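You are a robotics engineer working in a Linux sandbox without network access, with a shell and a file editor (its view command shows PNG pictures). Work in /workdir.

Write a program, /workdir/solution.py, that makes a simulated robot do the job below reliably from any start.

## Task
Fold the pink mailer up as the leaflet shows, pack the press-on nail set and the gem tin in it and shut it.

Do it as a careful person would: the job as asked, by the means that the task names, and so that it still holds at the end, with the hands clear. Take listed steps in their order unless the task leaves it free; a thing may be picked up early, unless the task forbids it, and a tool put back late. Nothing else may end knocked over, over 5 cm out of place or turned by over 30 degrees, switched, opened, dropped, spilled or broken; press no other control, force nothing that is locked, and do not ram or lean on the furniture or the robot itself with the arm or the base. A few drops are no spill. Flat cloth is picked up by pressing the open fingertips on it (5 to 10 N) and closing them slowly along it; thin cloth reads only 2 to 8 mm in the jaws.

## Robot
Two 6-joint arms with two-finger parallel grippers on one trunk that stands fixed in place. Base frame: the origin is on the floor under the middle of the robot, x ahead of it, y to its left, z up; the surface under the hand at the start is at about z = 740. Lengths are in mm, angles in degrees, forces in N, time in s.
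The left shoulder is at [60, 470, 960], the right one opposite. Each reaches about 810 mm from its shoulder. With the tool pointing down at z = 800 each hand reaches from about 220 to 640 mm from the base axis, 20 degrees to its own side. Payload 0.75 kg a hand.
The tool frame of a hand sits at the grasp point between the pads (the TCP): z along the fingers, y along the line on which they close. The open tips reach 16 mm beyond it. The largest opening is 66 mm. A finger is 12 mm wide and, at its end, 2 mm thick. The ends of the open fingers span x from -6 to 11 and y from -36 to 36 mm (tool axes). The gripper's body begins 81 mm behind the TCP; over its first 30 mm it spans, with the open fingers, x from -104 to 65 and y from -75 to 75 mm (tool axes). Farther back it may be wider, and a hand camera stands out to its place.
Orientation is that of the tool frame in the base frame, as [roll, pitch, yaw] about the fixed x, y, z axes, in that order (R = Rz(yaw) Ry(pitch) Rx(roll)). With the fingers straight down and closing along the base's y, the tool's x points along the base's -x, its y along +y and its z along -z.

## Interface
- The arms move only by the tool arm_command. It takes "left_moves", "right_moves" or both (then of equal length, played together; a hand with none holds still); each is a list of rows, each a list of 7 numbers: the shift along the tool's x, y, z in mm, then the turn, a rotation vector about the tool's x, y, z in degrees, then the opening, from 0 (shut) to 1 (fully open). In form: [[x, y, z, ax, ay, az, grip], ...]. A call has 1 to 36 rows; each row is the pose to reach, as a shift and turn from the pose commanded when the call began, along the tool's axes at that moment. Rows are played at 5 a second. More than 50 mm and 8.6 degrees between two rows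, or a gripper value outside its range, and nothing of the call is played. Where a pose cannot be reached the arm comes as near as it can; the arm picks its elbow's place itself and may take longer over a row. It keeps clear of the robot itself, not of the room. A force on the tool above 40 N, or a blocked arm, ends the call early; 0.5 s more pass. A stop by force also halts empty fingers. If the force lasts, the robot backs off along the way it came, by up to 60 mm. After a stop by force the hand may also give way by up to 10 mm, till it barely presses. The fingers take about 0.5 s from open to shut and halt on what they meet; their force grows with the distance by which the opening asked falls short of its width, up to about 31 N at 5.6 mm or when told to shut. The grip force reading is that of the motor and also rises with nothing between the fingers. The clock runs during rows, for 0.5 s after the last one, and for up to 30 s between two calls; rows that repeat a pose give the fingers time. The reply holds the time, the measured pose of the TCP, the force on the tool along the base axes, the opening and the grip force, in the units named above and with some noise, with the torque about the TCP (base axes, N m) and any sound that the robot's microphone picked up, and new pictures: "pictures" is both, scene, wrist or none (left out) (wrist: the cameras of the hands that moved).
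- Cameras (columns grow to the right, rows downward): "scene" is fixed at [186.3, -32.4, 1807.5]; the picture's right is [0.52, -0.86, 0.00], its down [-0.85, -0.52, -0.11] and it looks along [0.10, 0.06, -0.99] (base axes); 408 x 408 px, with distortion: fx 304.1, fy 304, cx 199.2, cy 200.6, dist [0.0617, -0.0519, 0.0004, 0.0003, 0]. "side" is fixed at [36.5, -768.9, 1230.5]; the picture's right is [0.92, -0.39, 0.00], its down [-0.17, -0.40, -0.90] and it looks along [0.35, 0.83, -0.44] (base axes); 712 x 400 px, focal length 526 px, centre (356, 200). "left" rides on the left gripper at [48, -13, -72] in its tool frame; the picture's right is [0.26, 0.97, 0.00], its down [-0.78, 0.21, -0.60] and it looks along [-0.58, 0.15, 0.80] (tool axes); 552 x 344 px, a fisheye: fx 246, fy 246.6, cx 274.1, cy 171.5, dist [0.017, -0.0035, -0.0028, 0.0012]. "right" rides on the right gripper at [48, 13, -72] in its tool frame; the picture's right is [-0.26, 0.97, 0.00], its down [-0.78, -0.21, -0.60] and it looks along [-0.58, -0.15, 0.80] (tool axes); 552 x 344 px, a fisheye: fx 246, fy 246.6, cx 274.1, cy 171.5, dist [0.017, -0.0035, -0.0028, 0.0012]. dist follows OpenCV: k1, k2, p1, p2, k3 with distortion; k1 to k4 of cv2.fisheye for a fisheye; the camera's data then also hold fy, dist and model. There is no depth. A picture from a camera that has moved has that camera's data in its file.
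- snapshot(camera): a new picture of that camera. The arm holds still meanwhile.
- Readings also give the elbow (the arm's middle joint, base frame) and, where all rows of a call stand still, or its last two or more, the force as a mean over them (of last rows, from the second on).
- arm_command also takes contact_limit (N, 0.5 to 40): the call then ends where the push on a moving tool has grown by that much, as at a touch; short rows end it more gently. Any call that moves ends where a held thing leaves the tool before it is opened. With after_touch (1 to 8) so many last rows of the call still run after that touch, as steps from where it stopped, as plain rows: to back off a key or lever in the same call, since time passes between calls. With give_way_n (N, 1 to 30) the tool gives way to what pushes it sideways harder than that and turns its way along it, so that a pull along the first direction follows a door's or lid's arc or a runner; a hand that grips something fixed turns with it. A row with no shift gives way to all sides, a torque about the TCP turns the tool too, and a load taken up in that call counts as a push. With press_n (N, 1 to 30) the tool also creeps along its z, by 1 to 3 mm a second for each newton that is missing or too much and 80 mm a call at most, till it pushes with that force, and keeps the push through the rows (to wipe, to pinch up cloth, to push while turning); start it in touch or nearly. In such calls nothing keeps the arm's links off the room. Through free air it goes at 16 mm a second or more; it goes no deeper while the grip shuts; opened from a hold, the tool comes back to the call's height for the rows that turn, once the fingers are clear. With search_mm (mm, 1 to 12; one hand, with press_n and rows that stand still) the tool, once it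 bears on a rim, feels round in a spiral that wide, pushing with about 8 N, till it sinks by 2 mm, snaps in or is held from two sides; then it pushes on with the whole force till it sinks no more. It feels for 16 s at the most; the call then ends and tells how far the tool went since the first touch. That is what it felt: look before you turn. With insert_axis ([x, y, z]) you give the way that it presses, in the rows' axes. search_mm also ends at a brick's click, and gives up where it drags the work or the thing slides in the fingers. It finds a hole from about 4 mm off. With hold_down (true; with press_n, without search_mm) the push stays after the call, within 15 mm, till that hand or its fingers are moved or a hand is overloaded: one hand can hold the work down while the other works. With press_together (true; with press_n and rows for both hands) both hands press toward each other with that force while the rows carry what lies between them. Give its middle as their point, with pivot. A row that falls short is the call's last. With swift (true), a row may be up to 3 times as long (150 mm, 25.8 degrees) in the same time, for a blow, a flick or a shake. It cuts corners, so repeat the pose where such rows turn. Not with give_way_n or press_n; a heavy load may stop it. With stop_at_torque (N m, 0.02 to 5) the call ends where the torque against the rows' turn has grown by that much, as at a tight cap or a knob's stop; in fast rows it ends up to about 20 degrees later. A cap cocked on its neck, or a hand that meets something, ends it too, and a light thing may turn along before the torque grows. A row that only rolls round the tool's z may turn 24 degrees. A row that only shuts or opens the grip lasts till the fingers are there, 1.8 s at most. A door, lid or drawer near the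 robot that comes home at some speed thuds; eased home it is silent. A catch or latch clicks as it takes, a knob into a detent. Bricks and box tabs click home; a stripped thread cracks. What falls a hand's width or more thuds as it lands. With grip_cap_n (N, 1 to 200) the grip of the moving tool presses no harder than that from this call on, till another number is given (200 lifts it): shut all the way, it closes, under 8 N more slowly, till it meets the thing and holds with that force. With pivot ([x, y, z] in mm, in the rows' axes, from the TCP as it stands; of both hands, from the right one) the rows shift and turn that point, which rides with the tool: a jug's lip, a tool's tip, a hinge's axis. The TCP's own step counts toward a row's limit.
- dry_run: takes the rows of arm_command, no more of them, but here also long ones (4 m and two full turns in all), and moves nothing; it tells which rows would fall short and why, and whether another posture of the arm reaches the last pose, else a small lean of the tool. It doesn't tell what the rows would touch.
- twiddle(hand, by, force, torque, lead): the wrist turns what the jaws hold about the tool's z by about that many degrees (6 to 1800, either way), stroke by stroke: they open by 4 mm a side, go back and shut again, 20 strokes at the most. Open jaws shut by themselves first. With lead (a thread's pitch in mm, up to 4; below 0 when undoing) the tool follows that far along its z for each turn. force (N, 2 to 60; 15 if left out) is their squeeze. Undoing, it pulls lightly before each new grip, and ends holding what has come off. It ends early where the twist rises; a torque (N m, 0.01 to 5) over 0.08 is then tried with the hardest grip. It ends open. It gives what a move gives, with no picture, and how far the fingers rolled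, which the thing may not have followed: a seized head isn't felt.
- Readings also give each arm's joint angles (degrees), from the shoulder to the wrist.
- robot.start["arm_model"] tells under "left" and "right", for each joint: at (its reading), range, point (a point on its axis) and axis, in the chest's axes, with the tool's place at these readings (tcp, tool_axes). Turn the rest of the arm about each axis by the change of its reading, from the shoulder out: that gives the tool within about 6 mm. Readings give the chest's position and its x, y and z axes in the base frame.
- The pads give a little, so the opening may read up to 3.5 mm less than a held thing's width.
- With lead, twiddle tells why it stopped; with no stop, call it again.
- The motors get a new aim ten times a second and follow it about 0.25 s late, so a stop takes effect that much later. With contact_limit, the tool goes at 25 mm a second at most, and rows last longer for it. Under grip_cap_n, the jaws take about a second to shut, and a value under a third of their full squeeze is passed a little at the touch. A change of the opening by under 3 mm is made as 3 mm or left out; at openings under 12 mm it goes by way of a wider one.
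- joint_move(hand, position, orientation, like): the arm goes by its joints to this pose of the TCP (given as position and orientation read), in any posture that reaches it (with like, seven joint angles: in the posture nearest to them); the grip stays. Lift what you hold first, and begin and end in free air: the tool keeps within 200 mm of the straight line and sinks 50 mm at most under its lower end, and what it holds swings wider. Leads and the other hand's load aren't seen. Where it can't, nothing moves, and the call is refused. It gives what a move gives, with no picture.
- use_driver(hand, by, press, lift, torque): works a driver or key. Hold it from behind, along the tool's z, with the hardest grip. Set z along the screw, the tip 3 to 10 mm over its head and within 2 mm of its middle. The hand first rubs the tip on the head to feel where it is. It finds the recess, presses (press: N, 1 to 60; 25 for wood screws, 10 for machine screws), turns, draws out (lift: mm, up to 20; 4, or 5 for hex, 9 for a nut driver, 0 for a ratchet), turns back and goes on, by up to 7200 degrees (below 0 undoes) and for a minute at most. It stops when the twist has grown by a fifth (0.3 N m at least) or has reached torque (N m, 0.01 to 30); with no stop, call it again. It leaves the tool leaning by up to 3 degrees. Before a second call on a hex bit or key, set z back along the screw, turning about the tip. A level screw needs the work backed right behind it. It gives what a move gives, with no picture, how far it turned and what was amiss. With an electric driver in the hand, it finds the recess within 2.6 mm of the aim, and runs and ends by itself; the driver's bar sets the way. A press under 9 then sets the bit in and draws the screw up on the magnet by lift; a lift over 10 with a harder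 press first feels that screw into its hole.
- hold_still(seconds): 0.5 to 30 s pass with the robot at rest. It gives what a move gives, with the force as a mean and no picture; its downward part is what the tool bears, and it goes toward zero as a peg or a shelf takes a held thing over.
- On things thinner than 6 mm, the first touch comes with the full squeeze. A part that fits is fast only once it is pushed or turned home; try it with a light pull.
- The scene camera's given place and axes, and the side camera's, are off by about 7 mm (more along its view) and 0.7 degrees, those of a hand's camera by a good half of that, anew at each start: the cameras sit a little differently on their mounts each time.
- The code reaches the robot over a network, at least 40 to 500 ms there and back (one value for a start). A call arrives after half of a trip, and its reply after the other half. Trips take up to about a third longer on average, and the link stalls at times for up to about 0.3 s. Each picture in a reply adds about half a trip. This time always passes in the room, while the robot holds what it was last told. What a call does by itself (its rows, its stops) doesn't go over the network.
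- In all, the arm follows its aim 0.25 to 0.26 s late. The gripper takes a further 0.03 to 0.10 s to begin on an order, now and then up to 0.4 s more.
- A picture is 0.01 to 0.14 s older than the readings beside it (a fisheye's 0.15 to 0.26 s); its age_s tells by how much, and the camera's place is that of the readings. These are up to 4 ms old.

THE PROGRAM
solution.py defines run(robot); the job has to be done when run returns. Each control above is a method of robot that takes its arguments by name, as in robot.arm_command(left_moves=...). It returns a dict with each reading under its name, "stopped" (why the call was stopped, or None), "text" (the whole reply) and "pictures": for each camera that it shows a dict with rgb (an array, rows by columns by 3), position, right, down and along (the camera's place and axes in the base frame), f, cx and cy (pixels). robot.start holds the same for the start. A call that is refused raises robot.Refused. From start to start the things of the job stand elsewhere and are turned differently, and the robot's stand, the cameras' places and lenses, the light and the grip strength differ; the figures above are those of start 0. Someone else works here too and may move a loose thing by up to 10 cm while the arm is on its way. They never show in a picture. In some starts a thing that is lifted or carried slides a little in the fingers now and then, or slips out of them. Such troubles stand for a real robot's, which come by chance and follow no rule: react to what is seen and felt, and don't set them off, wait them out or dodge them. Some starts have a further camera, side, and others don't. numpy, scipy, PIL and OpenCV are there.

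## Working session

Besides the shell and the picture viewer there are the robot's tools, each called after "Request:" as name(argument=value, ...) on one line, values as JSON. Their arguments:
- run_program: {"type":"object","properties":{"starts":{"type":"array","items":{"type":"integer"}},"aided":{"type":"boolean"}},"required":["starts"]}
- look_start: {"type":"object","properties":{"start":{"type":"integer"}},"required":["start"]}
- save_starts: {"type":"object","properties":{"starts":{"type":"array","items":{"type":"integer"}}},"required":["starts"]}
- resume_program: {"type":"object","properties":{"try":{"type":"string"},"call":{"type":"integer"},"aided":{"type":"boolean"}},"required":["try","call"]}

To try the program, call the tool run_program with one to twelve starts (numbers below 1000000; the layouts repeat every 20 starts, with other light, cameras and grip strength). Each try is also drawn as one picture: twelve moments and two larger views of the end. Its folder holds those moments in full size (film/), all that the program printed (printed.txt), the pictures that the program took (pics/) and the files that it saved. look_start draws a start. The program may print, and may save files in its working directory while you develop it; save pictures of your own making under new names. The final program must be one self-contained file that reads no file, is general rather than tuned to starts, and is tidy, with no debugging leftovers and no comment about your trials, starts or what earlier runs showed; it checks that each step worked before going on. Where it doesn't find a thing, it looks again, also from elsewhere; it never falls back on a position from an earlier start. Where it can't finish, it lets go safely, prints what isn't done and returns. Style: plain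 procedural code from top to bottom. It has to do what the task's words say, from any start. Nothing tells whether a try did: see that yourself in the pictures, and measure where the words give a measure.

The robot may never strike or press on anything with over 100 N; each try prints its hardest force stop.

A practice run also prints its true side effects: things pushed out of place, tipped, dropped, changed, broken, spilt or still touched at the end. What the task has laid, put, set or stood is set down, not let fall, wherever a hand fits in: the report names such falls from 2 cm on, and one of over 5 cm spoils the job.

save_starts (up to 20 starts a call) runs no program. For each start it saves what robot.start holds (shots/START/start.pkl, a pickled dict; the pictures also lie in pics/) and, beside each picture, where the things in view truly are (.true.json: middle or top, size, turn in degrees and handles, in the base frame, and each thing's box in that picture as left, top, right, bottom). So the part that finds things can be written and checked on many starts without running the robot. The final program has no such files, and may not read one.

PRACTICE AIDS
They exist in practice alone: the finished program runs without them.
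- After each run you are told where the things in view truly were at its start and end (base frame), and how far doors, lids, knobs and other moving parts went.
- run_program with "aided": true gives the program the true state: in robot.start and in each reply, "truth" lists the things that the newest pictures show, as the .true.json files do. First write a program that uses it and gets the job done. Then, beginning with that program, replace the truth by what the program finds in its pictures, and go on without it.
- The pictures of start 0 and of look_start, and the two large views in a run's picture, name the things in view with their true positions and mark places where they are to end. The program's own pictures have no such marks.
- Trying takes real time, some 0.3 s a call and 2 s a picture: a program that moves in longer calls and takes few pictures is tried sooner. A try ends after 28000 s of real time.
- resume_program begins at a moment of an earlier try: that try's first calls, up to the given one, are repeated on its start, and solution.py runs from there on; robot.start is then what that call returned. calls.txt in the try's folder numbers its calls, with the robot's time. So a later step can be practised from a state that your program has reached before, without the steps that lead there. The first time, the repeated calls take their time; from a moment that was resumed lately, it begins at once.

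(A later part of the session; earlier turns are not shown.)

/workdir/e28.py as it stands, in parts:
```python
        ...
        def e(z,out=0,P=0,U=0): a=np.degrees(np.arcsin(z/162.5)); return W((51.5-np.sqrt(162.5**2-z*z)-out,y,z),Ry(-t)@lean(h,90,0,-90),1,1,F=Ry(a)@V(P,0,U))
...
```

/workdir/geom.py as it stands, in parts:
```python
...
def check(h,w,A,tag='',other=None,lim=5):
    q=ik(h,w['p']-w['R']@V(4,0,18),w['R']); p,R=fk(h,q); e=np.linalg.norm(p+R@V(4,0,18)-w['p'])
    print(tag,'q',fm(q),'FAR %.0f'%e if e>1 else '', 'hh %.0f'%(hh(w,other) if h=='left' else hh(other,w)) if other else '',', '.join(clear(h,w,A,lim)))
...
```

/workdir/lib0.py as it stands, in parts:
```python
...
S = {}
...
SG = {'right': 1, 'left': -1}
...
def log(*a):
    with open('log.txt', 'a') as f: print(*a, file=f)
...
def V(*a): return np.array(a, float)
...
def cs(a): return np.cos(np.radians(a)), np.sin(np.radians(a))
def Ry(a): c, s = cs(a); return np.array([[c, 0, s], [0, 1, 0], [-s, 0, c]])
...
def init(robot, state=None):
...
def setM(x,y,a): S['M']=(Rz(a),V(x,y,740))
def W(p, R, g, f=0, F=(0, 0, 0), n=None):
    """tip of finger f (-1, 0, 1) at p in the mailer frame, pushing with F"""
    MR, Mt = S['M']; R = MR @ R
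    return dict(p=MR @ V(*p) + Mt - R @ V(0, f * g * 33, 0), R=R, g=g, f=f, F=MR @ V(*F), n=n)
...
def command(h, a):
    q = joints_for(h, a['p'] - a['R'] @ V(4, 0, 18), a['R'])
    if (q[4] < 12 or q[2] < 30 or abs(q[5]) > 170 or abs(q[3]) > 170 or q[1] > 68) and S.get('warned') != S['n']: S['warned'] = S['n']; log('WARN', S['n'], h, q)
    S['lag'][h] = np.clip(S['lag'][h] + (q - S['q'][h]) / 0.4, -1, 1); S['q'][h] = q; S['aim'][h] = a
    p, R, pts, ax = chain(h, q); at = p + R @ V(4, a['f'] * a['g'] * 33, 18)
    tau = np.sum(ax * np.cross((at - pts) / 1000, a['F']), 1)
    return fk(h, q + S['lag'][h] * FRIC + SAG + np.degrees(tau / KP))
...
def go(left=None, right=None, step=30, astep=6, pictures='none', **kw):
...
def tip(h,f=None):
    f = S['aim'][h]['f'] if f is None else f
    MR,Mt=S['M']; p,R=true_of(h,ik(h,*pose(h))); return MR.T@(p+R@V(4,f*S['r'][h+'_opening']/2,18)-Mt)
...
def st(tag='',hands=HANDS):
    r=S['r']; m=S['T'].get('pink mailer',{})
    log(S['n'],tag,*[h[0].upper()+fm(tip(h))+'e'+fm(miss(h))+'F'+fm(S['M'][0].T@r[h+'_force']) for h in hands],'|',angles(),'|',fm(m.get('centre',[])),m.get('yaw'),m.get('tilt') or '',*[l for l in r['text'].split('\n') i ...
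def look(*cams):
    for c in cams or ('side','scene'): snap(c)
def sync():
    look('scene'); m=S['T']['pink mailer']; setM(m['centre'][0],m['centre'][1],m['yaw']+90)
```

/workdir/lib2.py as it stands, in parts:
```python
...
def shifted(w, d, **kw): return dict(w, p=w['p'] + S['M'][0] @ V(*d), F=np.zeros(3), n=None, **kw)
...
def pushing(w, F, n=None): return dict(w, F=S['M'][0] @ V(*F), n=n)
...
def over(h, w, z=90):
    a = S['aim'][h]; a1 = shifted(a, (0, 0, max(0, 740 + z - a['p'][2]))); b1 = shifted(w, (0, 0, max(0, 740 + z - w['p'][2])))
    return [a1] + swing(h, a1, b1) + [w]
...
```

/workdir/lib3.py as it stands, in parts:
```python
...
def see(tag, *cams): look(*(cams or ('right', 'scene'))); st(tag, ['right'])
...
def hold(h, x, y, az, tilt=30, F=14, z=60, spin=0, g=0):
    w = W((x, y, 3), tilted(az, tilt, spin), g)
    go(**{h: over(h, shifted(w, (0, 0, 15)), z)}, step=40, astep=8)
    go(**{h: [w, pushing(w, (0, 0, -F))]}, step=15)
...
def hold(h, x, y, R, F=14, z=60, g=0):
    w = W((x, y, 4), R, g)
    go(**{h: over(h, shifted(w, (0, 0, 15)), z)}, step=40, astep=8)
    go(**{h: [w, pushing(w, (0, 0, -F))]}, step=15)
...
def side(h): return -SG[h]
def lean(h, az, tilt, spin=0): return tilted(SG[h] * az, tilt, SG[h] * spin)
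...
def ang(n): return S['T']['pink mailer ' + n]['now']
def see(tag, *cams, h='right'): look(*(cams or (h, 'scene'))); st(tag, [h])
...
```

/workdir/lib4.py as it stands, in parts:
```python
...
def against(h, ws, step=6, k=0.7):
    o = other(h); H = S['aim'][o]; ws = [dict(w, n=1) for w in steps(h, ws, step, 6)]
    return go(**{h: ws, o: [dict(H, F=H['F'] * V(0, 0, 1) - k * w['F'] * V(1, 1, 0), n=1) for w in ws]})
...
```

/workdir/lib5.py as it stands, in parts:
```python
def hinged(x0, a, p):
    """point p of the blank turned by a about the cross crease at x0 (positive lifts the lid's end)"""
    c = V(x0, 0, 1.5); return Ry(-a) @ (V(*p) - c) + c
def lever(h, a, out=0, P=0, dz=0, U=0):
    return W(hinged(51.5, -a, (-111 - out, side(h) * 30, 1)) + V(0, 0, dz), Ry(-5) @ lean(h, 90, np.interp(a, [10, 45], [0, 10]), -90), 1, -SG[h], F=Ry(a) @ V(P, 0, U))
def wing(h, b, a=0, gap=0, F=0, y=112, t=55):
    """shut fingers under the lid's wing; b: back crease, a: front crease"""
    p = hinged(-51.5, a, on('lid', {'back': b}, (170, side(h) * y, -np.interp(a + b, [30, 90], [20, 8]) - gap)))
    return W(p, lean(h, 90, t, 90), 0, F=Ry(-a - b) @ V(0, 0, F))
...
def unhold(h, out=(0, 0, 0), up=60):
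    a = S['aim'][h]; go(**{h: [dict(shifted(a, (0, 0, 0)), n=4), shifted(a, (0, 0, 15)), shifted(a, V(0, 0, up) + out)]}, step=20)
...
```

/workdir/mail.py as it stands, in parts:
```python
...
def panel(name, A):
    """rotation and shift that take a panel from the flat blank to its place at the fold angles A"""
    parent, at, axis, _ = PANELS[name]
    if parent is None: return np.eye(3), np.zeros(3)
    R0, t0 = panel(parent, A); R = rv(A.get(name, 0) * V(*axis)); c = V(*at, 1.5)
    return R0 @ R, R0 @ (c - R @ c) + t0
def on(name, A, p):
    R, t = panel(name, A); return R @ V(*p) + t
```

Request:
resume_program(try="032_start18", call=39, aided=true)

```text
start 18: the program ran to its end; ended at 197 s after 80 calls; force stops 0; side effects: order box back is still touched; picture: runs/033_start18/film.png
truly, at the start (base frame, mm): pink mailer middle [347.0, 48.0, 741.0], turned -82.0 degrees; press-on nail set middle [299.0, -318.0, 748.0], turned -120.0 degrees; pink mailer inside top [351.0, 49.0, 743.0], turned -82.0 degrees; gem tin middle [313.0, 308.0, 748.0], turned -62.0 degrees; pink mailer right inner wall middle [373.0, -133.0, 741.0], turned to -0.0 degrees (shut 90.0, open 0.0); pink mailer right wall top middle [369.0, -101.0, 741.0], turned to -0.0 degrees (shut 90.0, open 0.0); pink mailer right outer wall middle [364.0, -69.0, 741.0], turned to -0.0 degrees (shut 90.0, open 0.0); pink mailer right front ear middle [284.0, -70.0, 741.0], turned to -0.0 degrees (shut 90.0, open 0.0); pink mailer right back ear middle [441.0, -47.0, 741.0], turned to 0.0 degrees (shut 90.0, open 0.0); pink mailer left wall top middle [325.0, 197.0, 741.0], turned to -0.0 degrees (shut 90.0, open 0.0); pink mailer left inner wall middle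 [321.0, 229.0, 741.0], turned to -0.0 degrees (shut 90.0, open 0.0); pink mailer left outer wall middle [330.0, 165.0, 741.0], turned to -0.0 degrees (shut 90.0, open 0.0); pink mailer left back ear middle [410.0, 166.0, 741.0], turned to 0.0 degrees (shut 90.0, open 0.0); pink mailer right lid wing middle [520.0, -26.0, 741.0], turned to 0.0 degrees (shut 90.0, open 0.0); pink mailer left front ear middle [253.0, 143.0, 741.0], turned to -0.0 degrees (shut 90.0, open 0.0); pink mailer left lid wing middle [492.0, 169.0, 741.0], turned to 0.0 degrees (shut 90.0, open 0.0)
truly, at the end (base frame, mm): pink mailer middle [383.0, -12.0, 742.0], turned -97.0 degrees; press-on nail set middle [299.0, -318.0, 748.0], turned -120.0 degrees; pink mailer inside top [387.0, -13.0, 743.0], turned -97.0 degrees; gem tin middle [313.0, 308.0, 748.0], turned -62.0 degrees; pink mailer back wall middle [463.0, -22.0, 741.0], turned to -0.0 degrees (shut 90.0, open 0.0); pink mailer front wall middle [303.0, -3.0, 742.0], turned to 0.9 degrees (shut 90.0, open 0.0); pink mailer right back ear middle [449.0, -129.0, 742.0], turned to 0.1 degrees (shut 90.0, open 0.0); pink mailer left front ear middle [317.0, 104.0, 742.0], turned to 0.0 degrees (shut 90.0, open 0.0); pink mailer lid middle [542.0, -32.0, 741.0], turned to 0.0 degrees (shut 90.0, open 0.0); pink mailer right lid wing middle [530.0, -129.0, 742.0], turned to 0.1 degrees (shut 90.0, open 0.0); pink mailer right outer wall middle [369.0, -129.0, 742.0], turned to 0.6 degrees (shut 90.0, open 0.0); pink mailer left outer wall middle [397.0, 105.0, 742.0], turned to 0.6 degrees (shut 90.0, open 0.0); pink mailer right wall top middle [365.0, -162.0, 742.0], turned to -0.0 degrees (shut 90.0, open 0.0); pink mailer right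 front ear middle [291.0, -109.0, 742.0], turned to 0.0 degrees (shut 90.0, open 0.0); pink mailer left back ear middle [475.0, 85.0, 742.0], turned to 0.0 degrees (shut 90.0, open 0.0); pink mailer left wall top middle [401.0, 137.0, 742.0], turned to -0.0 degrees (shut 90.0, open 0.0)
truly, parts that move: pink mailer right inner wall turns from 90 (shut) to 0 (open) degrees: -0 at the start, -0 to -0 on the way, -0 at the end; pink mailer right wall top turns from 90 (shut) to 0 (open) degrees: -0 at the start, -0 to -0 on the way, -0 at the end; pink mailer right outer wall turns from 90 (shut) to 0 (open) degrees: -0 at the start, -0 to 1.5 on the way, 0.6 at the end; pink mailer right front ear turns from 90 (shut) to 0 (open) degrees: -0 at the start, -0 to -0 on the way, 0 at the end; pink mailer right back ear turns from 90 (shut) to 0 (open) degrees: 0 at the start, 0 to 0.1 on the way, 0.1 at the end; pink mailer left wall top turns from 90 (shut) to 0 (open) degrees: -0 at the start, -0 to -0 on the way, -0 at the end; pink mailer left inner wall turns from 90 (shut) to 0 (open) degrees: -0 at the start, -0 to -0 on the way, -0 at the end; pink mailer left outer wall turns from 90 (shut) to 0 (open) degrees: -0 at the start, -0 to 1.3 on the way, 0.6 at the end
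```

```bash
cd /workdir && cat runs/033*/log.txt | grep -v WARN | cut -c1-170
```

```text
5 8 1.5 2 z0 0.8 55 [382.0, -13.0, 748.0] -97.0
    [-107.7   29.6    2.3]
    [-107.1   30.     3.8] edge 0.9 0.3 -0.0
    [-106.8   30.4    8. ] edge 5.2 1.6 0.6
    [-106.4   30.6   13.5] edge 10.6 3.2 1.5
    [-106.3   30.4   17.4] edge 14.4 4.3 2.1
    [-105.6   30.6   23.1] edge 20.3 6.1 2.9
    [-104.6   30.7   28.2] edge 25.4 7.7 3.5
rest 0.0
5 12 1.5 2 z0 0.3 72 [383.0, -13.0, 748.0] -97.0
    [-106.5   33.     0.4]
    [-106.7   32.9    2.1] edge 2.7 0.7 0.7
    [-106.6   33.3    5.5] edge 6.1 1.9 0.7
    [-106.5   33.3   10.2] edge 10.6 3.5 0.7
    [-106.    33.3   15. ] edge 16.0 5.1 1.5
    [-105.7   33.3   19.3] edge 19.8 6.2 2.2
    [-104.9   33.2   24.7] edge 25.2 7.7 3.3
rest -0.0
12 8 1.5 2 z0 0.5 89 [383.0, -13.0, 749.0] -97.0
    [-106.1   33.9    0.8]
    [-106.4   33.8    1.9] edge 1.8 0.5 0.4
    [-106.2   33.7    6.5] edge 6.4 2.1 0.4
    [-105.9   33.8   11.5] edge 11.5 3.8 0.7
    [-105.8   33.7   16.4] edge 16.7 5.3 1.6
    [-105.3   33.8   21. ] edge 21.3 6.7 2.3
    [-104.6   33.9   25.5] edge 25.7 8.0 3.0
rest -0.0
0 8 1.5 2 z0 2.9 100 [383.0, -12.0, 742.0] -97.0
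    [-106.7   31.1    3.9]
    [-106.8   31.     4.9] edge 3.2 0.8 0.9
    [-106.3   30.8    9.6] edge 8.0 2.5 0.9
    [-88.8  37.6  17.7] edge 1.2 -0.0 1.2
rest -0.0
5 8 1.5 6 z0 0.1 117 [383.0, -12.0, 749.0] -97.0
    [-106.3   32.6    0.3]
    [-106.4   32.6    2.2] edge 2.7 0.7 0.7
    [-106.3   32.7    6.9] edge 7.2 2.3 0.7
    [-106.    32.5   10.4] edge 11.2 3.7 0.7
    [-105.4   32.6   16.6] edge 17.3 5.5 1.7
    [-104.8   32.7   22.5] edge 22.8 7.1 2.6
    [-104.6   32.7   25.7] edge 26.5 8.3 3.0
rest -0.0
```

```bash
cd /workdir && python - <<'EOF'
s=open('lib0.py').read()
s=s.replace("S['lag'][h] = np.clip(S['lag'][h] + (q - S['q'][h]) / 0.4, -1, 1);","S['lag'][h] = np.clip(S['lag'][h] + (q - S['q'][h]) / 0.4 * (not a.get('stuck')), -1, 1);")
open('lib0.py','w').write(s)
EOF
cat >> lib5.py <<'EOF'
def pick_edge(h, e, P, U, z=60):
    """e(out, P, dz, U): the fingertip at the edge"""
    go(**{h: over(h, e(7, 0, 14, 0), z)}, step=40, astep=8)
    go(**{h: [e(7, 0, -3, 0)]}, step=4); z0 = tip(h)[2] - 1; log('down', tip(h))
    against(h, [dict(e(0, P, z0 - 2, 0), n=6, stuck=1)], k=0.5); log('edge', tip(h))
    against(h, [dict(e(0, P, z0 + 4, U), n=9)], k=0.5); log('up', tip(h)); return z0
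EOF
cat > e27.py <<'EOF'
def main(robot):
    init(robot,(32,39)); h='left'; P=10
    z0=pick_edge(h,lambda out,P,dz,U: lever(h,0,out,P,dz,U),P,1.5,30)
    against(h,[lever(h,a,0,P,z0,1.5) for a in range(3,30,2)],9,k=0.5); see('l29',h=h)
    against(h,[lever(h,a,0,P,z0,1.5) for a in range(32,51,3)],9,k=0.5); see('l50',h,'side',h=h)
    against(h,[lever(h,44,0,4),lever(h,36,0,2),lever(h,28,0),lever(h,22,20)],12,k=0.5); see('left',h=h)
    unhold('right',(0,-120,40)); sync(); st('free')
    b=ang('back wall')
    if b<10: return
    hold('left',-78,30,lean('left',90,25,180),F=20); st('hold'); h='right'
    go(right=over(h,wing(h,b,y=165,gap=4),70),step=40,astep=8); go(right=[wing(h,b,gap=4)],step=15); see('under')
    go(right=[wing(h,b,a,F=1) for a in range(4,49,4)],step=20); see('w48',h,'scene','side')
    go(right=[wing(h,b,a) for a in range(40,-1,-8)],step=25); see('back'); go(right=[wing(h,b,y=165)]); unhold('left',(0,60,20)); sync(); st('free')
EOF
sed -i 's/Ry(-5) @ lean(h, 90, np.interp(a, \[10, 45\], \[0, 10\]), -90), 1, -SG\[h\], F=Ry(a)/Ry(-9) @ lean(h, 90, 0, -90), 1, -SG[h], F=Ry(a)/' lib5.py; grep -n "def lever" -A1 lib5.py
./mk e27.py
```

```text
4:def lever(h, a, out=0, P=0, dz=0, U=0):
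5-    return W(hinged(51.5, -a, (-111 - out, side(h) * 30, 1)) + V(0, 0, dz), Ry(-9) @ lean(h, 90, 0, -90), 1, -SG[h], F=Ry(a) @ V(P, 0, U))
```

Request:
resume_program(try="032_start18", call=39, aided=true)

```text
start 18: the program ran to its end; ended at 154 s after 33 calls; force stops 0; side effects: none; picture: runs/034_start18/film.png
truly, at the start (base frame, mm): pink mailer middle [347.0, 48.0, 741.0], turned -82.0 degrees; press-on nail set middle [299.0, -318.0, 748.0], turned -120.0 degrees; pink mailer inside top [351.0, 49.0, 743.0], turned -82.0 degrees; gem tin middle [313.0, 308.0, 748.0], turned -62.0 degrees; pink mailer right inner wall middle [373.0, -133.0, 741.0], turned to -0.0 degrees (shut 90.0, open 0.0); pink mailer right wall top middle [369.0, -101.0, 741.0], turned to -0.0 degrees (shut 90.0, open 0.0); pink mailer right outer wall middle [364.0, -69.0, 741.0], turned to -0.0 degrees (shut 90.0, open 0.0); pink mailer right front ear middle [284.0, -70.0, 741.0], turned to -0.0 degrees (shut 90.0, open 0.0); pink mailer right back ear middle [441.0, -47.0, 741.0], turned to 0.0 degrees (shut 90.0, open 0.0); pink mailer left wall top middle [325.0, 197.0, 741.0], turned to -0.0 degrees (shut 90.0, open 0.0); pink mailer left inner wall middle [321.0, 229.0, 741.0], turned to -0.0 degrees (shut 90.0, open 0.0); pink mailer left outer wall middle [330.0, 165.0, 741.0], turned to -0.0 degrees (shut 90.0, open 0.0); pink mailer left back ear middle [410.0, 166.0, 741.0], turned to 0.0 degrees (shut 90.0, open 0.0); pink mailer right lid wing middle [520.0, -26.0, 741.0], turned to 0.0 degrees (shut 90.0, open 0.0); pink mailer left front ear middle [253.0, 143.0, 741.0], turned to -0.0 degrees (shut 90.0, open 0.0); pink mailer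 left lid wing middle [492.0, 169.0, 741.0], turned to 0.0 degrees (shut 90.0, open 0.0)
truly, at the end (base frame, mm): pink mailer middle [386.0, -9.0, 756.0], turned -95.0 degrees; press-on nail set middle [299.0, -318.0, 748.0], turned -120.0 degrees; pink mailer inside top [390.0, -9.0, 756.0], turned -95.0 degrees; gem tin middle [313.0, 308.0, 748.0], turned -62.0 degrees; pink mailer left front ear middle [322.0, 105.0, 783.0], turned to 0.1 degrees (shut 90.0, open 0.0); pink mailer right lid wing middle [534.0, -122.0, 742.0], turned to 1.3 degrees (shut 90.0, open 0.0); pink mailer front wall middle [311.0, -2.0, 784.0], turned to 11.2 degrees (shut 90.0, open 0.0); pink mailer left outer wall middle [397.0, 109.0, 756.0], turned to 0.5 degrees (shut 90.0, open 0.0); pink mailer right back ear middle [453.0, -123.0, 742.0], turned to 0.1 degrees (shut 90.0, open 0.0); pink mailer left wall top middle [400.0, 141.0, 757.0], turned to -0.0 degrees (shut 90.0, open 0.0); pink mailer left inner wall middle [404.0, 173.0, 757.0], turned to -0.0 degrees (shut 90.0, open 0.0); pink mailer right inner wall middle [369.0, -191.0, 757.0], turned to -0.0 degrees (shut 90.0, open 0.0); pink mailer right wall top middle [372.0, -159.0, 757.0], turned to -0.0 degrees (shut 90.0, open 0.0); pink mailer right outer wall middle [375.0, -126.0, 756.0], turned to 0.6 degrees (shut 90.0, open 0.0); pink mailer left back ear middle [473.0, 91.0, 742.0], turned to 0.0 degrees (shut 90.0, open 0.0); pink mailer lid middle [544.0, -24.0, 742.0], turned to -0.3 degrees (shut 90.0, open 0.0)
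truly, parts that move: pink mailer right inner wall turns from 90 (shut) to 0 (open) degrees: -0 at the start, -0 to -0 on the way, -0 at the end; pink mailer right wall top turns from 90 (shut) to 0 (open) degrees: -0 at the start, -0 to -0 on the way, -0 at the end; pink mailer right outer wall turns from 90 (shut) to 0 (open) degrees: -0 at the start, -0 to 3.2 on the way, 0.6 at the end; pink mailer right front ear turns from 90 (shut) to 0 (open) degrees: -0 at the start, -0 to -0 on the way, 0 at the end; pink mailer right back ear turns from 90 (shut) to 0 (open) degrees: 0 at the start, 0 to 0.1 on the way, 0.1 at the end; pink mailer left wall top turns from 90 (shut) to 0 (open) degrees: -0 at the start, -0 to -0 on the way, -0 at the end; pink mailer left inner wall turns from 90 (shut) to 0 (open) degrees: -0 at the start, -0 to -0 on the way, -0 at the end; pink mailer left outer wall turns from 90 (shut) to 0 (open) degrees: -0 at the start, -0 to 2.9 on the way, 0.5 at the end
```

```bash
cd /workdir && cat runs/034*/log.txt | grep -v WARN | cut -c1-170
```

```text
down [-116.3   30.1    0.2]
edge [-107.2   30.6    0.6]
up [-107.4   30.9    2.1]
47 l29 L(-89 32 75)e(2 2 -4)F(-8 -1 -5) | fw=7 bw=25 low=2 row=2 | (387 -13 763) -97.0 25
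50 l50 L(-54 32 122)e(-0 2 -3)F(-15 10 4) | fw=7 bw=46 low=2 row=3 | (398 -14 779) -97.0 46
53 left L(-118 32 66)e(-0 2 -3)F(7 -11 -5) | bw=16 low=3 row=3 | (384 -13 756) -97.0 16
55 free L(-124 28 67)e(-1 2 -2)F(5 -8 -3) R(76 -153 100)e(-0 -2 -4)F(9 7 -3) | bw=16 | (384 -13 756) -97.0 17
58 hold L(-78 31 3)e(-0 1 -1)F(-1 -2 20) R(75 -154 102)e(-1 -3 -2)F(4 3 -2) | bw=16 | (382 -12 742) -97.0 
62 under R(176 -115 9)e(3 -3 -2)F(-9 -7 5) | bw=16 | (382 -12 742) -97.0 
66 w48 R(85 -119 172)e(3 -7 -6)F(9 2 -6) | fw=34 bw=32 l=2 low=3 rlw=11 | (375 -9 771) -95.0 35
69 back R(171 -113 12)e(-0 -1 -2)F(-8 -4 5) | fw=10 bw=19 low=2 row=2 | (385 -8 750) -94.0 10
72 free L(-77 91 83)e(-1 2 -1)F(6 -7 -5) R(164 -179 9)e(0 -4 -5)F(9 4 -7) | fw=11 bw=19 | (386 -9 756) -95.0 16
```

```bash
cd /workdir && cat >> lib5.py <<'EOF'
def hold(h, x, y, R, F=14, z=60, g=0, above=15):
    w = W((x, y, 4), R, g)
    go(**{h: over(h, shifted(w, (0, 0, above)), z)}, step=40, astep=8)
    go(**{h: [w, pushing(w, (0, 0, -F))]}, step=10)
def fpush(h, a, r=44, P=0, F=0, out=0):
    Rw, t = panel('front', {'front': a})
    p = Rw @ V(-111, side(h) * np.interp(a, [50, 110], [30, 45]), 0) + t; T = np.interp(a, [50, 140], [12, 10])
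    d = (59.5 - r) * (V(cs(T)[1], 0, -cs(T)[0]) if a < 90 - T else Rw[:, 0])
    return W(p + d - V(out, 0, 0), Ry(-T) @ lean(h, 90, np.interp(a, [40, 110], [0, 22]), -90), np.interp(a, [110, 140], [1, 0.6]), -SG[h], F=Rw @ V(P, 0, F))
EOF
cat > e29.py <<'EOF'
def main(robot):
    init(robot,(34,72)); h='left'
    hold('right',15,-32,lean('right',90,30,0),F=22,z=110,above=30); sync(); st('hold')
    go(left=over(h,fpush(h,10,52,out=14),70),step=40,astep=8); see('at',h,h=h)
    against(h,[dict(fpush(h,10,52,6,1),n=5)]+[fpush(h,a,np.interp(a,[30,60],[52,46]),np.interp(a,[25,55],[6,0]),3) for a in range(14,91,4)],6,k=0.5); see('f90',h=h)
    against(h,[fpush(h,a,46,0,3.5) for a in range(98,147,8)]+[fpush(h,146,46,0,4)],6,k=0.5); see('f146',h,'scene','side',h=h)
    against(h,[fpush(h,152,46,0,8)],6,k=0.5); see('f152',h,h=h)
    against(h,[fpush(h,a,46) for a in range(136,60,-10)]+[fpush(h,62,46,out=10)],15); see('rest',h=h)
    unhold('right',(0,-120,40)); b=ang('back wall')
    hold('left',-8,30,Ry(-8)@lean('left',90,22,180),F=20,z=110); sync(); st('hold'); h='right'
    go(right=over(h,wing(h,b,y=165,gap=4),70),step=40,astep=8); go(right=[wing(h,b,gap=4)],step=15)
    go(right=[wing(h,a,F=1.3) for a in np.linspace(b,104,16)],step=20); see('w104',h,'scene','side')
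    go(right=[wing(h,a) for a in range(96,39,-8)],step=25); see('back')
EOF
./mk e29.py
```

```text
(no output)
```

Request:
resume_program(try="034_start18", call=72, aided=true)

```text
start 18: the program ran to its end; ended at 233 s after 32 calls; force stops 0; side effects: order box is still touched; picture: runs/035_start18/film.png
truly, at the start (base frame, mm): pink mailer middle [347.0, 48.0, 741.0], turned -82.0 degrees; press-on nail set middle [299.0, -318.0, 748.0], turned -120.0 degrees; pink mailer inside top [351.0, 49.0, 743.0], turned -82.0 degrees; gem tin middle [313.0, 308.0, 748.0], turned -62.0 degrees; pink mailer right inner wall middle [373.0, -133.0, 741.0], turned to -0.0 degrees (shut 90.0, open 0.0); pink mailer right wall top middle [369.0, -101.0, 741.0], turned to -0.0 degrees (shut 90.0, open 0.0); pink mailer right outer wall middle [364.0, -69.0, 741.0], turned to -0.0 degrees (shut 90.0, open 0.0); pink mailer right front ear middle [284.0, -70.0, 741.0], turned to -0.0 degrees (shut 90.0, open 0.0); pink mailer right back ear middle [441.0, -47.0, 741.0], turned to 0.0 degrees (shut 90.0, open 0.0); pink mailer left wall top middle [325.0, 197.0, 741.0], turned to -0.0 degrees (shut 90.0, open 0.0); pink mailer left inner wall middle [321.0, 229.0, 741.0], turned to -0.0 degrees (shut 90.0, open 0.0); pink mailer left outer wall middle [330.0, 165.0, 741.0], turned to -0.0 degrees (shut 90.0, open 0.0); pink mailer left back ear middle [410.0, 166.0, 741.0], turned to 0.0 degrees (shut 90.0, open 0.0); pink mailer right lid wing middle [520.0, -26.0, 741.0], turned to 0.0 degrees (shut 90.0, open 0.0); pink mailer left front ear middle [253.0, 143.0, 741.0], turned to -0.0 degrees (shut 90.0, open 0.0); pink mailer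 left lid wing middle [492.0, 169.0, 741.0], turned to 0.0 degrees (shut 90.0, open 0.0)
truly, at the end (base frame, mm): pink mailer middle [388.0, -5.0, 741.0], turned -96.0 degrees; press-on nail set middle [299.0, -318.0, 748.0], turned -120.0 degrees; pink mailer inside top [392.0, -6.0, 743.0], turned -96.0 degrees; gem tin middle [313.0, 308.0, 748.0], turned -62.0 degrees; pink mailer right lid wing middle [534.0, -118.0, 771.0], turned to 15.9 degrees (shut 90.0, open 0.0); pink mailer front wall middle [333.0, 0.0, 770.0], turned to 82.9 degrees (shut 90.0, open 0.0); pink mailer left front ear middle [340.0, 107.0, 769.0], turned to -10.6 degrees (shut 90.0, open 0.0); pink mailer left outer wall middle [399.0, 112.0, 742.0], turned to 0.0 degrees (shut 90.0, open 0.0); pink mailer right back ear middle [456.0, -120.0, 748.0], turned to 0.1 degrees (shut 90.0, open 0.0); pink mailer back wall middle [468.0, -13.0, 748.0], turned to 13.2 degrees (shut 90.0, open 0.0); pink mailer left wall top middle [403.0, 145.0, 742.0], turned to -0.0 degrees (shut 90.0, open 0.0); pink mailer left back ear middle [477.0, 94.0, 748.0], turned to 0.0 degrees (shut 90.0, open 0.0); pink mailer lid middle [545.0, -21.0, 765.0], turned to -1.2 degrees (shut 90.0, open 0.0); pink mailer left inner wall middle [406.0, 177.0, 742.0], turned to -0.0 degrees (shut 90.0, open 0.0); pink mailer right front ear middle [319.0, -106.0, 769.0], turned to -10.6 degrees (shut 90.0, open 0.0); pink mailer tuck flap middle [619.0, -28.0, 781.0], turned to 0.0 degrees (shut 90.0, open 0.0)
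truly, parts that move: pink mailer right inner wall turns from 90 (shut) to 0 (open) degrees: -0 at the start, -0 to -0 on the way, -0 at the end; pink mailer right wall top turns from 90 (shut) to 0 (open) degrees: -0 at the start, -0 to -0 on the way, -0 at the end; pink mailer right outer wall turns from 90 (shut) to 0 (open) degrees: -0 at the start, -0 to 3.2 on the way, 0 at the end; pink mailer right front ear turns from 90 (shut) to 0 (open) degrees: -0 at the start, -27.9 to -0 on the way, -10.6 at the end; pink mailer right back ear turns from 90 (shut) to 0 (open) degrees: 0 at the start, 0 to 0.1 on the way, 0.1 at the end; pink mailer left wall top turns from 90 (shut) to 0 (open) degrees: -0 at the start, -0 to -0 on the way, -0 at the end; pink mailer left inner wall turns from 90 (shut) to 0 (open) degrees: -0 at the start, -0 to -0 on the way, -0 at the end; pink mailer left outer wall turns from 90 (shut) to 0 (open) degrees: -0 at the start, -0 to 2.9 on the way, 0 at the end
```

```bash
cd /workdir && cat runs/035*/log.txt | grep -v WARN | cut -c1-170
```

```text
75 hold L(-78 89 84)e(-1 3 0)F(3 -4 -4) R(15 -41 4)e(1 -2 0)F(-4 -7 29) | fw=11 bw=16 | (385 -7 741) -96.0 
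78 at L(-120 31 4)e(2 1 1)F(2 -2 3) | fw=11 bw=16 | (385 -6 741) -96.0 
81 f90 L(-60 35 46)e(-7 -5 -1)F(2 -11 -5) | fw=82 bw=16 | (385 -6 741) -96.0 
85 f146 L(-14 43 34)e(-0 -3 5)F(-10 6 10) | fw=142 bw=16 lfe=-16 rfe=-16 | (387 -6 741) -96.0 
87 f152 L(-12 43 31)e(-0 -2 7)F(-11 6 15) | fw=147 bw=16 lfe=-28 rfe=-28 | (387 -6 741) -96.0 
90 rest L(-87 35 40)e(1 2 -1)F(4 -4 -1) | fw=84 bw=16 lfe=-11 rfe=-11 | (387 -6 741) -96.0 
95 hold L(-10 30 4)e(-0 2 0)F(-3 1 22) R(13 -164 103)e(1 -4 -1)F(4 3 -4) | fw=83 bw=16 lfe=-11 rfe=-11 | (387 -6 741) -96.0 
101 w104 R(32 -114 116)e(-0 -2 -3)F(8 3 -5) | fw=83 bw=13 lfe=-11 rfe=-11 | (388 -5 741) -96.0 
104 back R(156 -114 62)e(1 -2 -1)F(-9 -3 3) | fw=83 bw=13 lfe=-11 rfe=-11 rlw=16 | (388 -5 741) -96.0 
```

```bash
cd /workdir && cat >> lib5.py <<'EOF'
def tk(h, b, a=0, gap=0, F=0, u=170, t=None):
    """shut fingers behind the lid, u from the back crease; b: back crease, a: front crease"""
    c = a + b; t = t or np.interp(c, [20, 60, 100, 135], [57, 62, 62, 30])
    p = hinged(-51.5, a, on('lid', {'back': b}, (51.5 + u, side(h) * np.interp(c, [100, 130], [58, 50]), np.interp(c, [10, 50, 90, 120, 135], [-24, -16, -10, -5, -1]) - gap)))
    return W(p, lean(h, np.interp(c, [50, 120], [90, 102]), t, 90), 0, F=Ry(-c) @ V(0, 0, F))
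EOF
cat > p1.py <<'EOF'
from geom import *
for f in '2345': exec(open('lib%s.py'%f).read())
setM(385,-10,-5)
M0=S['M']
def tiltM(x0,a):
    c=V(x0,0,1.5); R=Ry(-a); S['M']=(M0[0]@R, M0[0]@(c-R@c)+M0[1])
H=W((-78,30,3),lean('left',90,25,180),0)
for a in (0,25,55):
    S['M']=M0; w=tk('right',16,a); tiltM(-51.5,a); check('right',w,{'back':16,'front':a},'tk%d'%a,H)
S['M']=M0
H=W((0,112,3),lean('left',90,35,0),0)
for b,u in ((16,170),(60,170),(90,170),(110,170),(120,150),(130,110),(138,70),(145,54),(160,52)):
    A={'back':b,'front':88,'lid':min(0,(148-b)*1.8),('bear',1):min(0,(135-b)*2.4),('bear',-1):min(0,(135-b)*2.4)}
    w=tk('right',b,u=u); check('right',w,A,'tk%d'%b,H); check('left',H,A,'  hold')
EOF
python p1.py
```

```text
tk0 q (21 66 52 68 54 -103)  hh 235 fin+1/lid 4, fin+1/tuck 0, fin-1/tuck 0
tk25 q (22 46 70 70 55 -102)  hh 223 tip+1/tuck 3, fin+1/tuck 0, fin-1/tuck 0
tk55 q (28 23 92 72 54 -98)  hh 180 tip+1/tuck 2, fin+1/tuck 0
tk16 q (21 66 52 68 54 -103)  hh 240 fin+1/lid 4, fin+1/tuck 0, fin-1/tuck 0
  hold q (35 40 101 59 35 -19)   tip+1/outerL 0, fin+1/outerL 5, tip-1/outerL 0
tk60 q (23 42 80 76 54 -109)  hh 193 tip+1/tuck 2, fin+1/tuck 0, fin-1/tuck 2
  hold q (35 40 101 59 35 -19)   tip+1/outerL 0, fin+1/outerL 5, tip-1/outerL 0
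tk90 q (28 29 97 79 54 -109)  hh 167 tip+1/tuck 3, fin+1/tuck 1
  hold q (35 40 101 59 35 -19)   tip+1/outerL 0, fin+1/outerL 5, tip-1/outerL 0
tk110 q (35 22 104 70 48 -98)  hh 159 tip+1/tuck 1, fin+1/tuck 0, tip-1/tuck 5
  hold q (35 40 101 59 35 -19)   rail/wingL 0, tip+1/outerL 0, fin+1/outerL 5, tip-1/outerL 0
tk120 q (39 23 103 58 44 -86)  hh 149 tip+1/lid 0, tip+1/tuck 3, fin+1/lid 1, fin+1/tuck 1, tip-1/lid 3
  hold q (35 40 101 59 35 -19)   rail/wingL 0, tip+1/outerL 0, fin+1/outerL 5, tip-1/outerL 0, fin-1/bearL 3
tk130 q (42 29 99 46 40 -76)  hh 148 tip+1/lid 0, fin+1/lid 1, fin+1/wingR 5, tip-1/lid 0
  hold q (35 40 101 59 35 -19)   tip+1/outerL 0, fin+1/bearL 2, fin+1/outerL 5, tip-1/outerL 0, fin-1/bearL 0, fin-1/wingL 5
tk138 q (42 35 94 40 39 -72)  hh 128 tip+1/lid 0, fin+1/lid 1, tip-1/lid 0
  hold q (35 40 101 59 35 -19)   tip+1/outerL 0, fin+1/bearL 2, fin+1/outerL 5, tip-1/outerL 0, fin-1/bearL 0, fin-1/wingL 1
tk145 q (42 38 93 41 39 -74)  hh 120 tip+1/back 0, tip+1/lid 0, fin+1/lid 3, tip-1/back 0, tip-1/lid 5
  hold q (35 40 101 59 35 -19)   tip+1/outerL 0, fin+1/outerL 5, tip-1/outerL 0, fin-1/bearL 0, fin-1/wingL 4
tk160 q (42 39 94 43 37 -76)  hh 114 tip+1/back 0, tip+1/lid 2, fin+1/lid 4, tip-1/back 0
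  hold q (35 40 101 59 35 -19)   tip+1/outerL 0, fin+1/outerL 5, tip-1/outerL 0
```

```bash
cd /workdir && sed -i "s/H=W((0,112,3),lean('left',90,35,0),0)/H=W((-22,134,3),lean('left',90,35,0),0)/" p1.py && python p1.py | grep hold | cut -c1-150
cat > e30.py <<'EOF'
def main(robot):
    init(robot,(35,87)); h='left'
    against(h,[fpush(h,158,48,0,9)],6,k=0.5); see('f158',h,h=h)
    against(h,[fpush(h,164,48,0,10)],6,k=0.5); see('f164',h,'side',h=h)
    against(h,[fpush(h,a,46) for a in range(146,70,-10)]+[fpush(h,72,46,out=10)],15); see('rest',h,'side',h=h)
    unhold('right',(0,-120,40)); b=ang('back wall')
    hold('left',-8,30,Ry(-8)@lean('left',90,22,180),F=20,z=110); sync(); st('hold'); h='right'
    w=tk(h,b,gap=4); go(right=over(h,shifted(w,(0,-85,0)),70),step=40,astep=8); go(right=[w],step=15)
    go(right=[tk(h,a,F=1) for a in np.linspace(b,106,16)],step=20); see('w104',h,'scene','side')
    go(right=[tk(h,a) for a in range(96,39,-8)],step=25); see('back')
    unhold('left',(0,0,40)); hold('left',-22,134,lean('left',90,35,0),F=22,z=100); sync(); st('hold')
    go(right=[tk(h,a,F=1) for a in np.linspace(ang('back wall'),110,10)],step=20); see('b110')
    go(right=[tk(h,b,F=160/u,u=u) for b,u in ((120,160),(128,120),(134,80),(138,56))],step=15); see('b138',h,'scene','side')
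    for b,F in ((148,6),(156,8),(163,10)):
        go(right=[tk(h,b,F=F,u=52)],step=6); see('b%d'%b)
    look('side'); go(right=[tk(h,b,u=u) for b,u in ((150,52),(138,60),(128,120),(118,160),(100,170),(70,170))],step=25); see('rest',h,'scene','side')
EOF
./mk e30.py
```

```text
  hold q (34 36 109 64 34 -26)   tip+1/outerL 0, tip+1/topL 4, fin+1/outerL 5, fin+1/topL 5, tip-1/outerL 0
  hold q (34 36 109 64 34 -26)   tip+1/outerL 0, tip+1/topL 4, fin+1/outerL 5, fin+1/topL 5, tip-1/outerL 0
  hold q (34 36 109 64 34 -26)   tip+1/outerL 0, tip+1/topL 4, fin+1/outerL 5, fin+1/topL 5, tip-1/outerL 0
  hold q (34 36 109 64 34 -26)   rail/wingL 0, tip+1/outerL 0, tip+1/topL 4, fin+1/outerL 5, fin+1/topL 5, tip-1/outerL 0
  hold q (34 36 109 64 34 -26)   rail/wingL 0, tip+1/outerL 0, tip+1/topL 4, fin+1/outerL 5, fin+1/topL 5, tip-1/outerL 0
  hold q (34 36 109 64 34 -26)   tip+1/outerL 0, tip+1/topL 4, fin+1/outerL 5, fin+1/topL 5, tip-1/outerL 0
  hold q (34 36 109 64 34 -26)   tip+1/outerL 0, tip+1/topL 4, fin+1/outerL 5, fin+1/topL 5, tip-1/outerL 0
  hold q (34 36 109 64 34 -26)   tip+1/outerL 0, tip+1/topL 4, fin+1/outerL 5, fin+1/topL 5, tip-1/outerL 0
  hold q (34 36 109 64 34 -26)   tip+1/outerL 0, tip+1/topL 4, fin+1/outerL 5, fin+1/topL 5, tip-1/outerL 0
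```

Request:
resume_program(try="035_start18", call=87, aided=true)

```text
start 18: the program ran to its end; ended at 277 s after 47 calls; force stops 0; side effects: order box left side is still touched; order box left dust is still touched; picture: runs/036_start18/film.png
truly, at the start (base frame, mm): pink mailer middle [347.0, 48.0, 741.0], turned -82.0 degrees; press-on nail set middle [299.0, -318.0, 748.0], turned -120.0 degrees; pink mailer inside top [351.0, 49.0, 743.0], turned -82.0 degrees; gem tin middle [313.0, 308.0, 748.0], turned -62.0 degrees; pink mailer right inner wall middle [373.0, -133.0, 741.0], turned to -0.0 degrees (shut 90.0, open 0.0); pink mailer right wall top middle [369.0, -101.0, 741.0], turned to -0.0 degrees (shut 90.0, open 0.0); pink mailer right outer wall middle [364.0, -69.0, 741.0], turned to -0.0 degrees (shut 90.0, open 0.0); pink mailer right front ear middle [284.0, -70.0, 741.0], turned to -0.0 degrees (shut 90.0, open 0.0); pink mailer right back ear middle [441.0, -47.0, 741.0], turned to 0.0 degrees (shut 90.0, open 0.0); pink mailer left wall top middle [325.0, 197.0, 741.0], turned to -0.0 degrees (shut 90.0, open 0.0); pink mailer left inner wall middle [321.0, 229.0, 741.0], turned to -0.0 degrees (shut 90.0, open 0.0); pink mailer left outer wall middle [330.0, 165.0, 741.0], turned to -0.0 degrees (shut 90.0, open 0.0); pink mailer left back ear middle [410.0, 166.0, 741.0], turned to 0.0 degrees (shut 90.0, open 0.0); pink mailer right lid wing middle [520.0, -26.0, 741.0], turned to 0.0 degrees (shut 90.0, open 0.0); pink mailer left front ear middle [253.0, 143.0, 741.0], turned to -0.0 degrees (shut 90.0, open 0.0); pink mailer left lid wing middle [492.0, 169.0, 741.0], turned to 0.0 degrees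 (shut 90.0, open 0.0)
truly, at the end (base frame, mm): pink mailer middle [387.0, -5.0, 742.0], turned -96.0 degrees; press-on nail set middle [299.0, -318.0, 748.0], turned -120.0 degrees; pink mailer inside top [391.0, -6.0, 743.0], turned -96.0 degrees; gem tin middle [313.0, 308.0, 748.0], turned -62.0 degrees; pink mailer left wall top middle [403.0, 145.0, 741.0], turned to 0.5 degrees (shut 90.0, open 0.0); pink mailer left outer wall middle [400.0, 112.0, 741.0], turned to -0.0 degrees (shut 90.0, open 0.0); pink mailer left inner wall middle [407.0, 177.0, 742.0], turned to 0.0 degrees (shut 90.0, open 0.0); pink mailer left front ear middle [333.0, 104.0, 770.0], turned to -38.8 degrees (shut 90.0, open 0.0); pink mailer left back ear middle [442.0, 96.0, 769.0], turned to -11.9 degrees (shut 90.0, open 0.0); pink mailer left lid wing middle [400.0, 93.0, 839.0], turned to 0.5 degrees (shut 90.0, open 0.0); pink mailer right lid wing middle [378.0, -103.0, 839.0], turned to 0.3 degrees (shut 90.0, open 0.0); pink mailer front wall middle [335.0, 1.0, 771.0], turned to 89.9 degrees (shut 90.0, open 0.0); pink mailer back wall middle [425.0, -9.0, 768.0], turned to 115.4 degrees (shut 90.0, open 0.0); pink mailer lid middle [389.0, -5.0, 839.0], turned to 3.0 degrees (shut 90.0, open 0.0); pink mailer right back ear middle [418.0, -116.0, 769.0], turned to -11.9 degrees (shut 90.0, open 0.0); pink mailer tuck flap middle [353.0, -1.0, 905.0], turned to 0.7 degrees (shut 90.0, open 0.0)
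truly, parts that move: pink mailer right inner wall turns from 90 (shut) to 0 (open) degrees: -0 at the start, -0 to -0 on the way, -0 at the end; pink mailer right wall top turns from 90 (shut) to 0 (open) degrees: -0 at the start, -0 to -0 on the way, -0 at the end; pink mailer right outer wall turns from 90 (shut) to 0 (open) degrees: -0 at the start, -0 to 0.6 on the way, 0 at the end; pink mailer right front ear turns from 90 (shut) to 0 (open) degrees: -0 at the start, -76.2 to -0 on the way, -38.8 at the end; pink mailer right back ear turns from 90 (shut) to 0 (open) degrees: 0 at the start, -28.7 to 0.1 on the way, -11.9 at the end; pink mailer left wall top turns from 90 (shut) to 0 (open) degrees: -0 at the start, -0 to 0.5 on the way, 0.5 at the end; pink mailer left inner wall turns from 90 (shut) to 0 (open) degrees: -0 at the start, -0 to -0 on the way, 0 at the end; pink mailer left outer wall turns from 90 (shut) to 0 (open) degrees: -0 at the start, -0 to 1.4 on the way, -0 at the end
```

```bash
cd /workdir && cat runs/036*/log.txt | grep -v WARN | cut -c1-190
```

```text
89 f158 L(-10 42 28)e(-2 -3 7)F(-13 7 18) | fw=154 bw=16 lfe=-53 rfe=-53 | (387 -6 741) -96.0 
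92 f164 L(-6 42 21)e(-1 -3 5)F(-10 4 17) | fw=161 bw=16 lfe=-76 rfe=-76 | (387 -6 741) -96.0 
95 rest L(-81 38 41)e(-2 3 -3)F(6 -7 -4) | fw=93 bw=16 lfe=-39 rfe=-39 | (387 -6 741) -96.0 
100 hold L(-12 28 4)e(-0 1 0)F(5 -4 21) R(14 -165 104)e(-0 -5 0)F(3 3 -2) | fw=90 bw=16 lfe=-39 rfe=-39 | (388 -5 741) -97.0 
106 w104 R(26 -65 165)e(12 -8 -3)F(11 5 -4) | fw=90 bw=92 l=15 lfe=-39 rfe=-39 | (388 -4 741) -95.0 
109 back R(196 -61 95)e(2 -3 -1)F(-13 -6 3) | fw=90 bw=44 l=3 lfe=-39 rfe=-39 | (388 -4 741) -95.0 
113 hold L(-19 135 4)e(-0 0 -0)F(-3 2 22) R(194 -69 94)e(3 -4 -2)F(-6 -3 2) | fw=90 bw=44 l=3 lfe=-39 rfe=-39 | (389 -5 742) -95.0 
116 b110 R(4 -59 161)e(3 -4 -3)F(10 5 -4) | fw=90 bw=103 l=8 lfe=-39 rfe=-39 | (389 -5 743) -96.0 1
120 b138 R(16 -52 41)e(5 -2 -0)F(-3 -6 4) | fw=90 bw=136 l=4 lfe=-39 lbe=-3 rfe=-39 rbe=-2 | (389 -5 742) -95.0 
123 b148 R(19 -53 35)e(11 -3 3)F(3 -1 12) | fw=90 bw=141 l=4 lfe=-39 lbe=-9 rfe=-39 rbe=-8 | (389 -5 741) -95.0 
126 b156 R(18 -53 31)e(13 -3 6)F(7 1 15) | fw=90 bw=145 l=4 lfe=-39 lbe=-19 rfe=-39 rbe=-19 | (389 -5 741) -95.0 
129 b163 R(17 -53 29)e(14 -3 10)F(6 -2 21) | fw=90 bw=149 lfe=-39 lbe=-28 rfe=-39 rbe=-28 | (389 -5 741) -96.0 
134 rest R(125 -63 155)e(2 -5 -1)F(-10 -5 1) | fw=90 bw=115 l=3 lfe=-39 lbe=-12 rfe=-39 rbe=-12 | (387 -5 742) -96.0 
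```

```bash
cd /workdir && cat >> lib5.py <<'EOF'
def ear(h, wall, a, e, gap=0, F=1.1, r=35, u=24):
    s = side(h); k = 1 if wall == 'back' else -1; name = (wall[0] + 'ear', s); A = {wall: a, name: e}
    if k > 0: R = lean(h, np.interp(e, [0, 60, 165], [100, 85, 60]), np.interp(e, [60, 165], [45, 38]), 180)
    else: R = lean(h, np.interp(e, [0, 60, 165], [96, 98, 110]), np.interp(e, [-20, 40, 120, 165], [22, 40, 45, 35]), 90)
    return W(on(name, A, (k * (51.5 + u), s * (85 + r), -np.interp(e, [-40, 0, 60, 110], [22, 10, 5, 3]) - gap)), R, 0, F=panel(name, A)[0][:, 2] * F)
EOF
cat > p1.py <<'EOF'
from geom import *
for f in '2345': exec(open('lib%s.py'%f).read())
setM(385,-10,-5)
H=W((-22,140,3),lean('left',90,42,0),0)
for b in (100,110,120,130,140,150,158):
    A={'back':b,'front':88,'lid':min(0,(148-b)*1.8),('bear',1):min(0,(135-b)*2.4),('bear',-1):min(0,(135-b)*2.4)}
    check('left',H,A,'  hold',lim=12)
for wall in ('front','back'):
  for e in (-35,-15,0,30,60,90,120,145,165):
    A={'back':88,'front':88,(wall[0]+'ear',-1):e}
    if wall=='back': A['fear',-1]=88
    w=ear('right',wall,88,e); check('right',w,A,'%s%d'%(wall,e),H,lim=6)
EOF
python p1.py | cut -c1-200
```

```text
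  hold q (30 37 111 77 38 -41)   tip+1/outerL 0, tip+1/topL 0, tip+1/innerL 3, fin+1/outerL 8, fin+1/topL 3, fin+1/innerL 3, tip-1/outerL 0, tip-1/topL 5, tip-1/innerL 10, fin-1/outerL 9, fin-1/topL 9
  hold q (30 37 111 77 38 -41)   tip+1/outerL 0, tip+1/topL 0, tip+1/innerL 3, fin+1/outerL 8, fin+1/topL 3, fin+1/innerL 3, tip-1/outerL 0, tip-1/topL 5, tip-1/innerL 10, fin-1/outerL 9, fin-1/topL 9
  hold q (30 37 111 77 38 -41)   tip+1/outerL 0, tip+1/topL 0, tip+1/innerL 3, fin+1/outerL 8, fin+1/topL 3, fin+1/innerL 3, tip-1/outerL 0, tip-1/topL 5, tip-1/innerL 10, fin-1/outerL 9, fin-1/topL 9
  hold q (30 37 111 77 38 -41)   tip+1/outerL 0, tip+1/topL 0, tip+1/innerL 3, fin+1/outerL 8, fin+1/topL 3, fin+1/innerL 3, tip-1/outerL 0, tip-1/topL 5, tip-1/innerL 10, fin-1/outerL 9, fin-1/topL 9
  hold q (30 37 111 77 38 -41)   tip+1/outerL 0, tip+1/topL 0, tip+1/innerL 3, fin+1/outerL 8, fin+1/topL 3, fin+1/innerL 3, tip-1/outerL 0, tip-1/topL 5, tip-1/innerL 10, fin-1/outerL 9, fin-1/topL 9
  hold q (30 37 111 77 38 -41)   tip+1/outerL 0, tip+1/topL 0, tip+1/innerL 3, fin+1/outerL 8, fin+1/topL 3, fin+1/innerL 3, tip-1/outerL 0, tip-1/topL 5, tip-1/innerL 10, fin-1/outerL 9, fin-1/topL 9
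  hold q (30 37 111 77 38 -41)   tip+1/outerL 0, tip+1/topL 0, tip+1/innerL 3, fin+1/outerL 8, fin+1/topL 3, fin+1/innerL 3, tip-1/outerL 0, tip-1/topL 5, tip-1/innerL 10, fin-1/outerL 9, fin-1/topL 9
front-35 q (52 26 116 35 24 -63)  hh 187 fin-1/fearR 0
front-15 q (48 25 118 41 24 -72)  hh 203 tip-1/fearR 4, fin-1/fearR 0
front0 q (44 25 120 55 25 -89)  hh 219 tip-1/fearR 2, fin-1/fearR 0
front30 q (38 28 120 76 30 -115)  hh 242 tip+1/fearR 5, fin+1/fearR 5, tip-1/fearR 0, fin-1/fearR 0
front60 q (36 31 116 80 34 -119)  hh 241 tip+1/fearR 2, fin+1/fearR 4, tip-1/fearR 0, fin-1/fearR 0
front90 q (36 34 111 76 38 -114)  hh 225 rail/wingR 0, tip+1/fearR 0, fin+1/fearR 4, tip-1/fearR 0, fin-1/fearR 3
front120 q (37 37 107 75 41 -111)  hh 206 rail/wingR 0, tip+1/fearR 0, fin+1/fearR 1, tip-1/fearR 0, fin-1/fearR 5
front145 q (40 37 103 64 39 -96)  hh 183 rail/lid 4, rail/wingR 0, tip+1/fearR 0, fin+1/fearR 0, tip-1/fearR 1, fin-1/fearR 5
front165 q (43 36 101 55 38 -85)  hh 164 rail/lid 0, rail/wingR 0, tip+1/fearR 0, fin+1/front 2, fin+1/fearR 0, tip-1/fearR 2, fin-1/fearR 6
back-35 q (25 44 92 65 47 163)  hh 258 fin+1/bearR 0, fin-1/bearR 0
back-15 q (25 42 97 67 46 159)  hh 265 rail/wingR 4, tip+1/bearR 3, fin+1/bearR 0, tip-1/bearR 5, fin-1/bearR 0
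back0 q (25 40 101 69 45 156)  hh 267 tip+1/bearR 1, fin+1/bearR 0, tip-1/bearR 2, fin-1/bearR 0
back30 q (28 36 110 81 38 144)  hh 261 rail/wingR 5, tip+1/bearR 3, fin+1/bearR 2, tip-1/bearR 0, fin-1/bearR 0
back60 q (33 33 116 95 31 131)  hh 246 tip+1/bearR 2, tip-1/bearR 0, fin-1/bearR 1
back90 q (38 32 117 105 24 125)  hh 227 tip+1/bearR 4, tip-1/bearR 1, fin-1/bearR 5
back120 q (43 33 114 109 16 123)  hh 205 eye/wingR 2, tip+1/bearR 1, fin+1/fearR 0, tip-1/bearR 0, fin-1/fearR 0, fin-1/bearR 2
back145 q (46 34 110 105 9 128)  hh 186 eye/wingR 0, tip+1/bearR 0, fin+1/fearR 2, fin+1/bearR 4, tip-1/bearR 0, fin-1/bearR 1
back165 q (47 35 107 85 5 149)  hh 173 eye/wingR 0, tip+1/bearR 0, fin+1/fearR 4, fin+1/bearR 1, tip-1/bearR 0, fin-1/bearR 0
```

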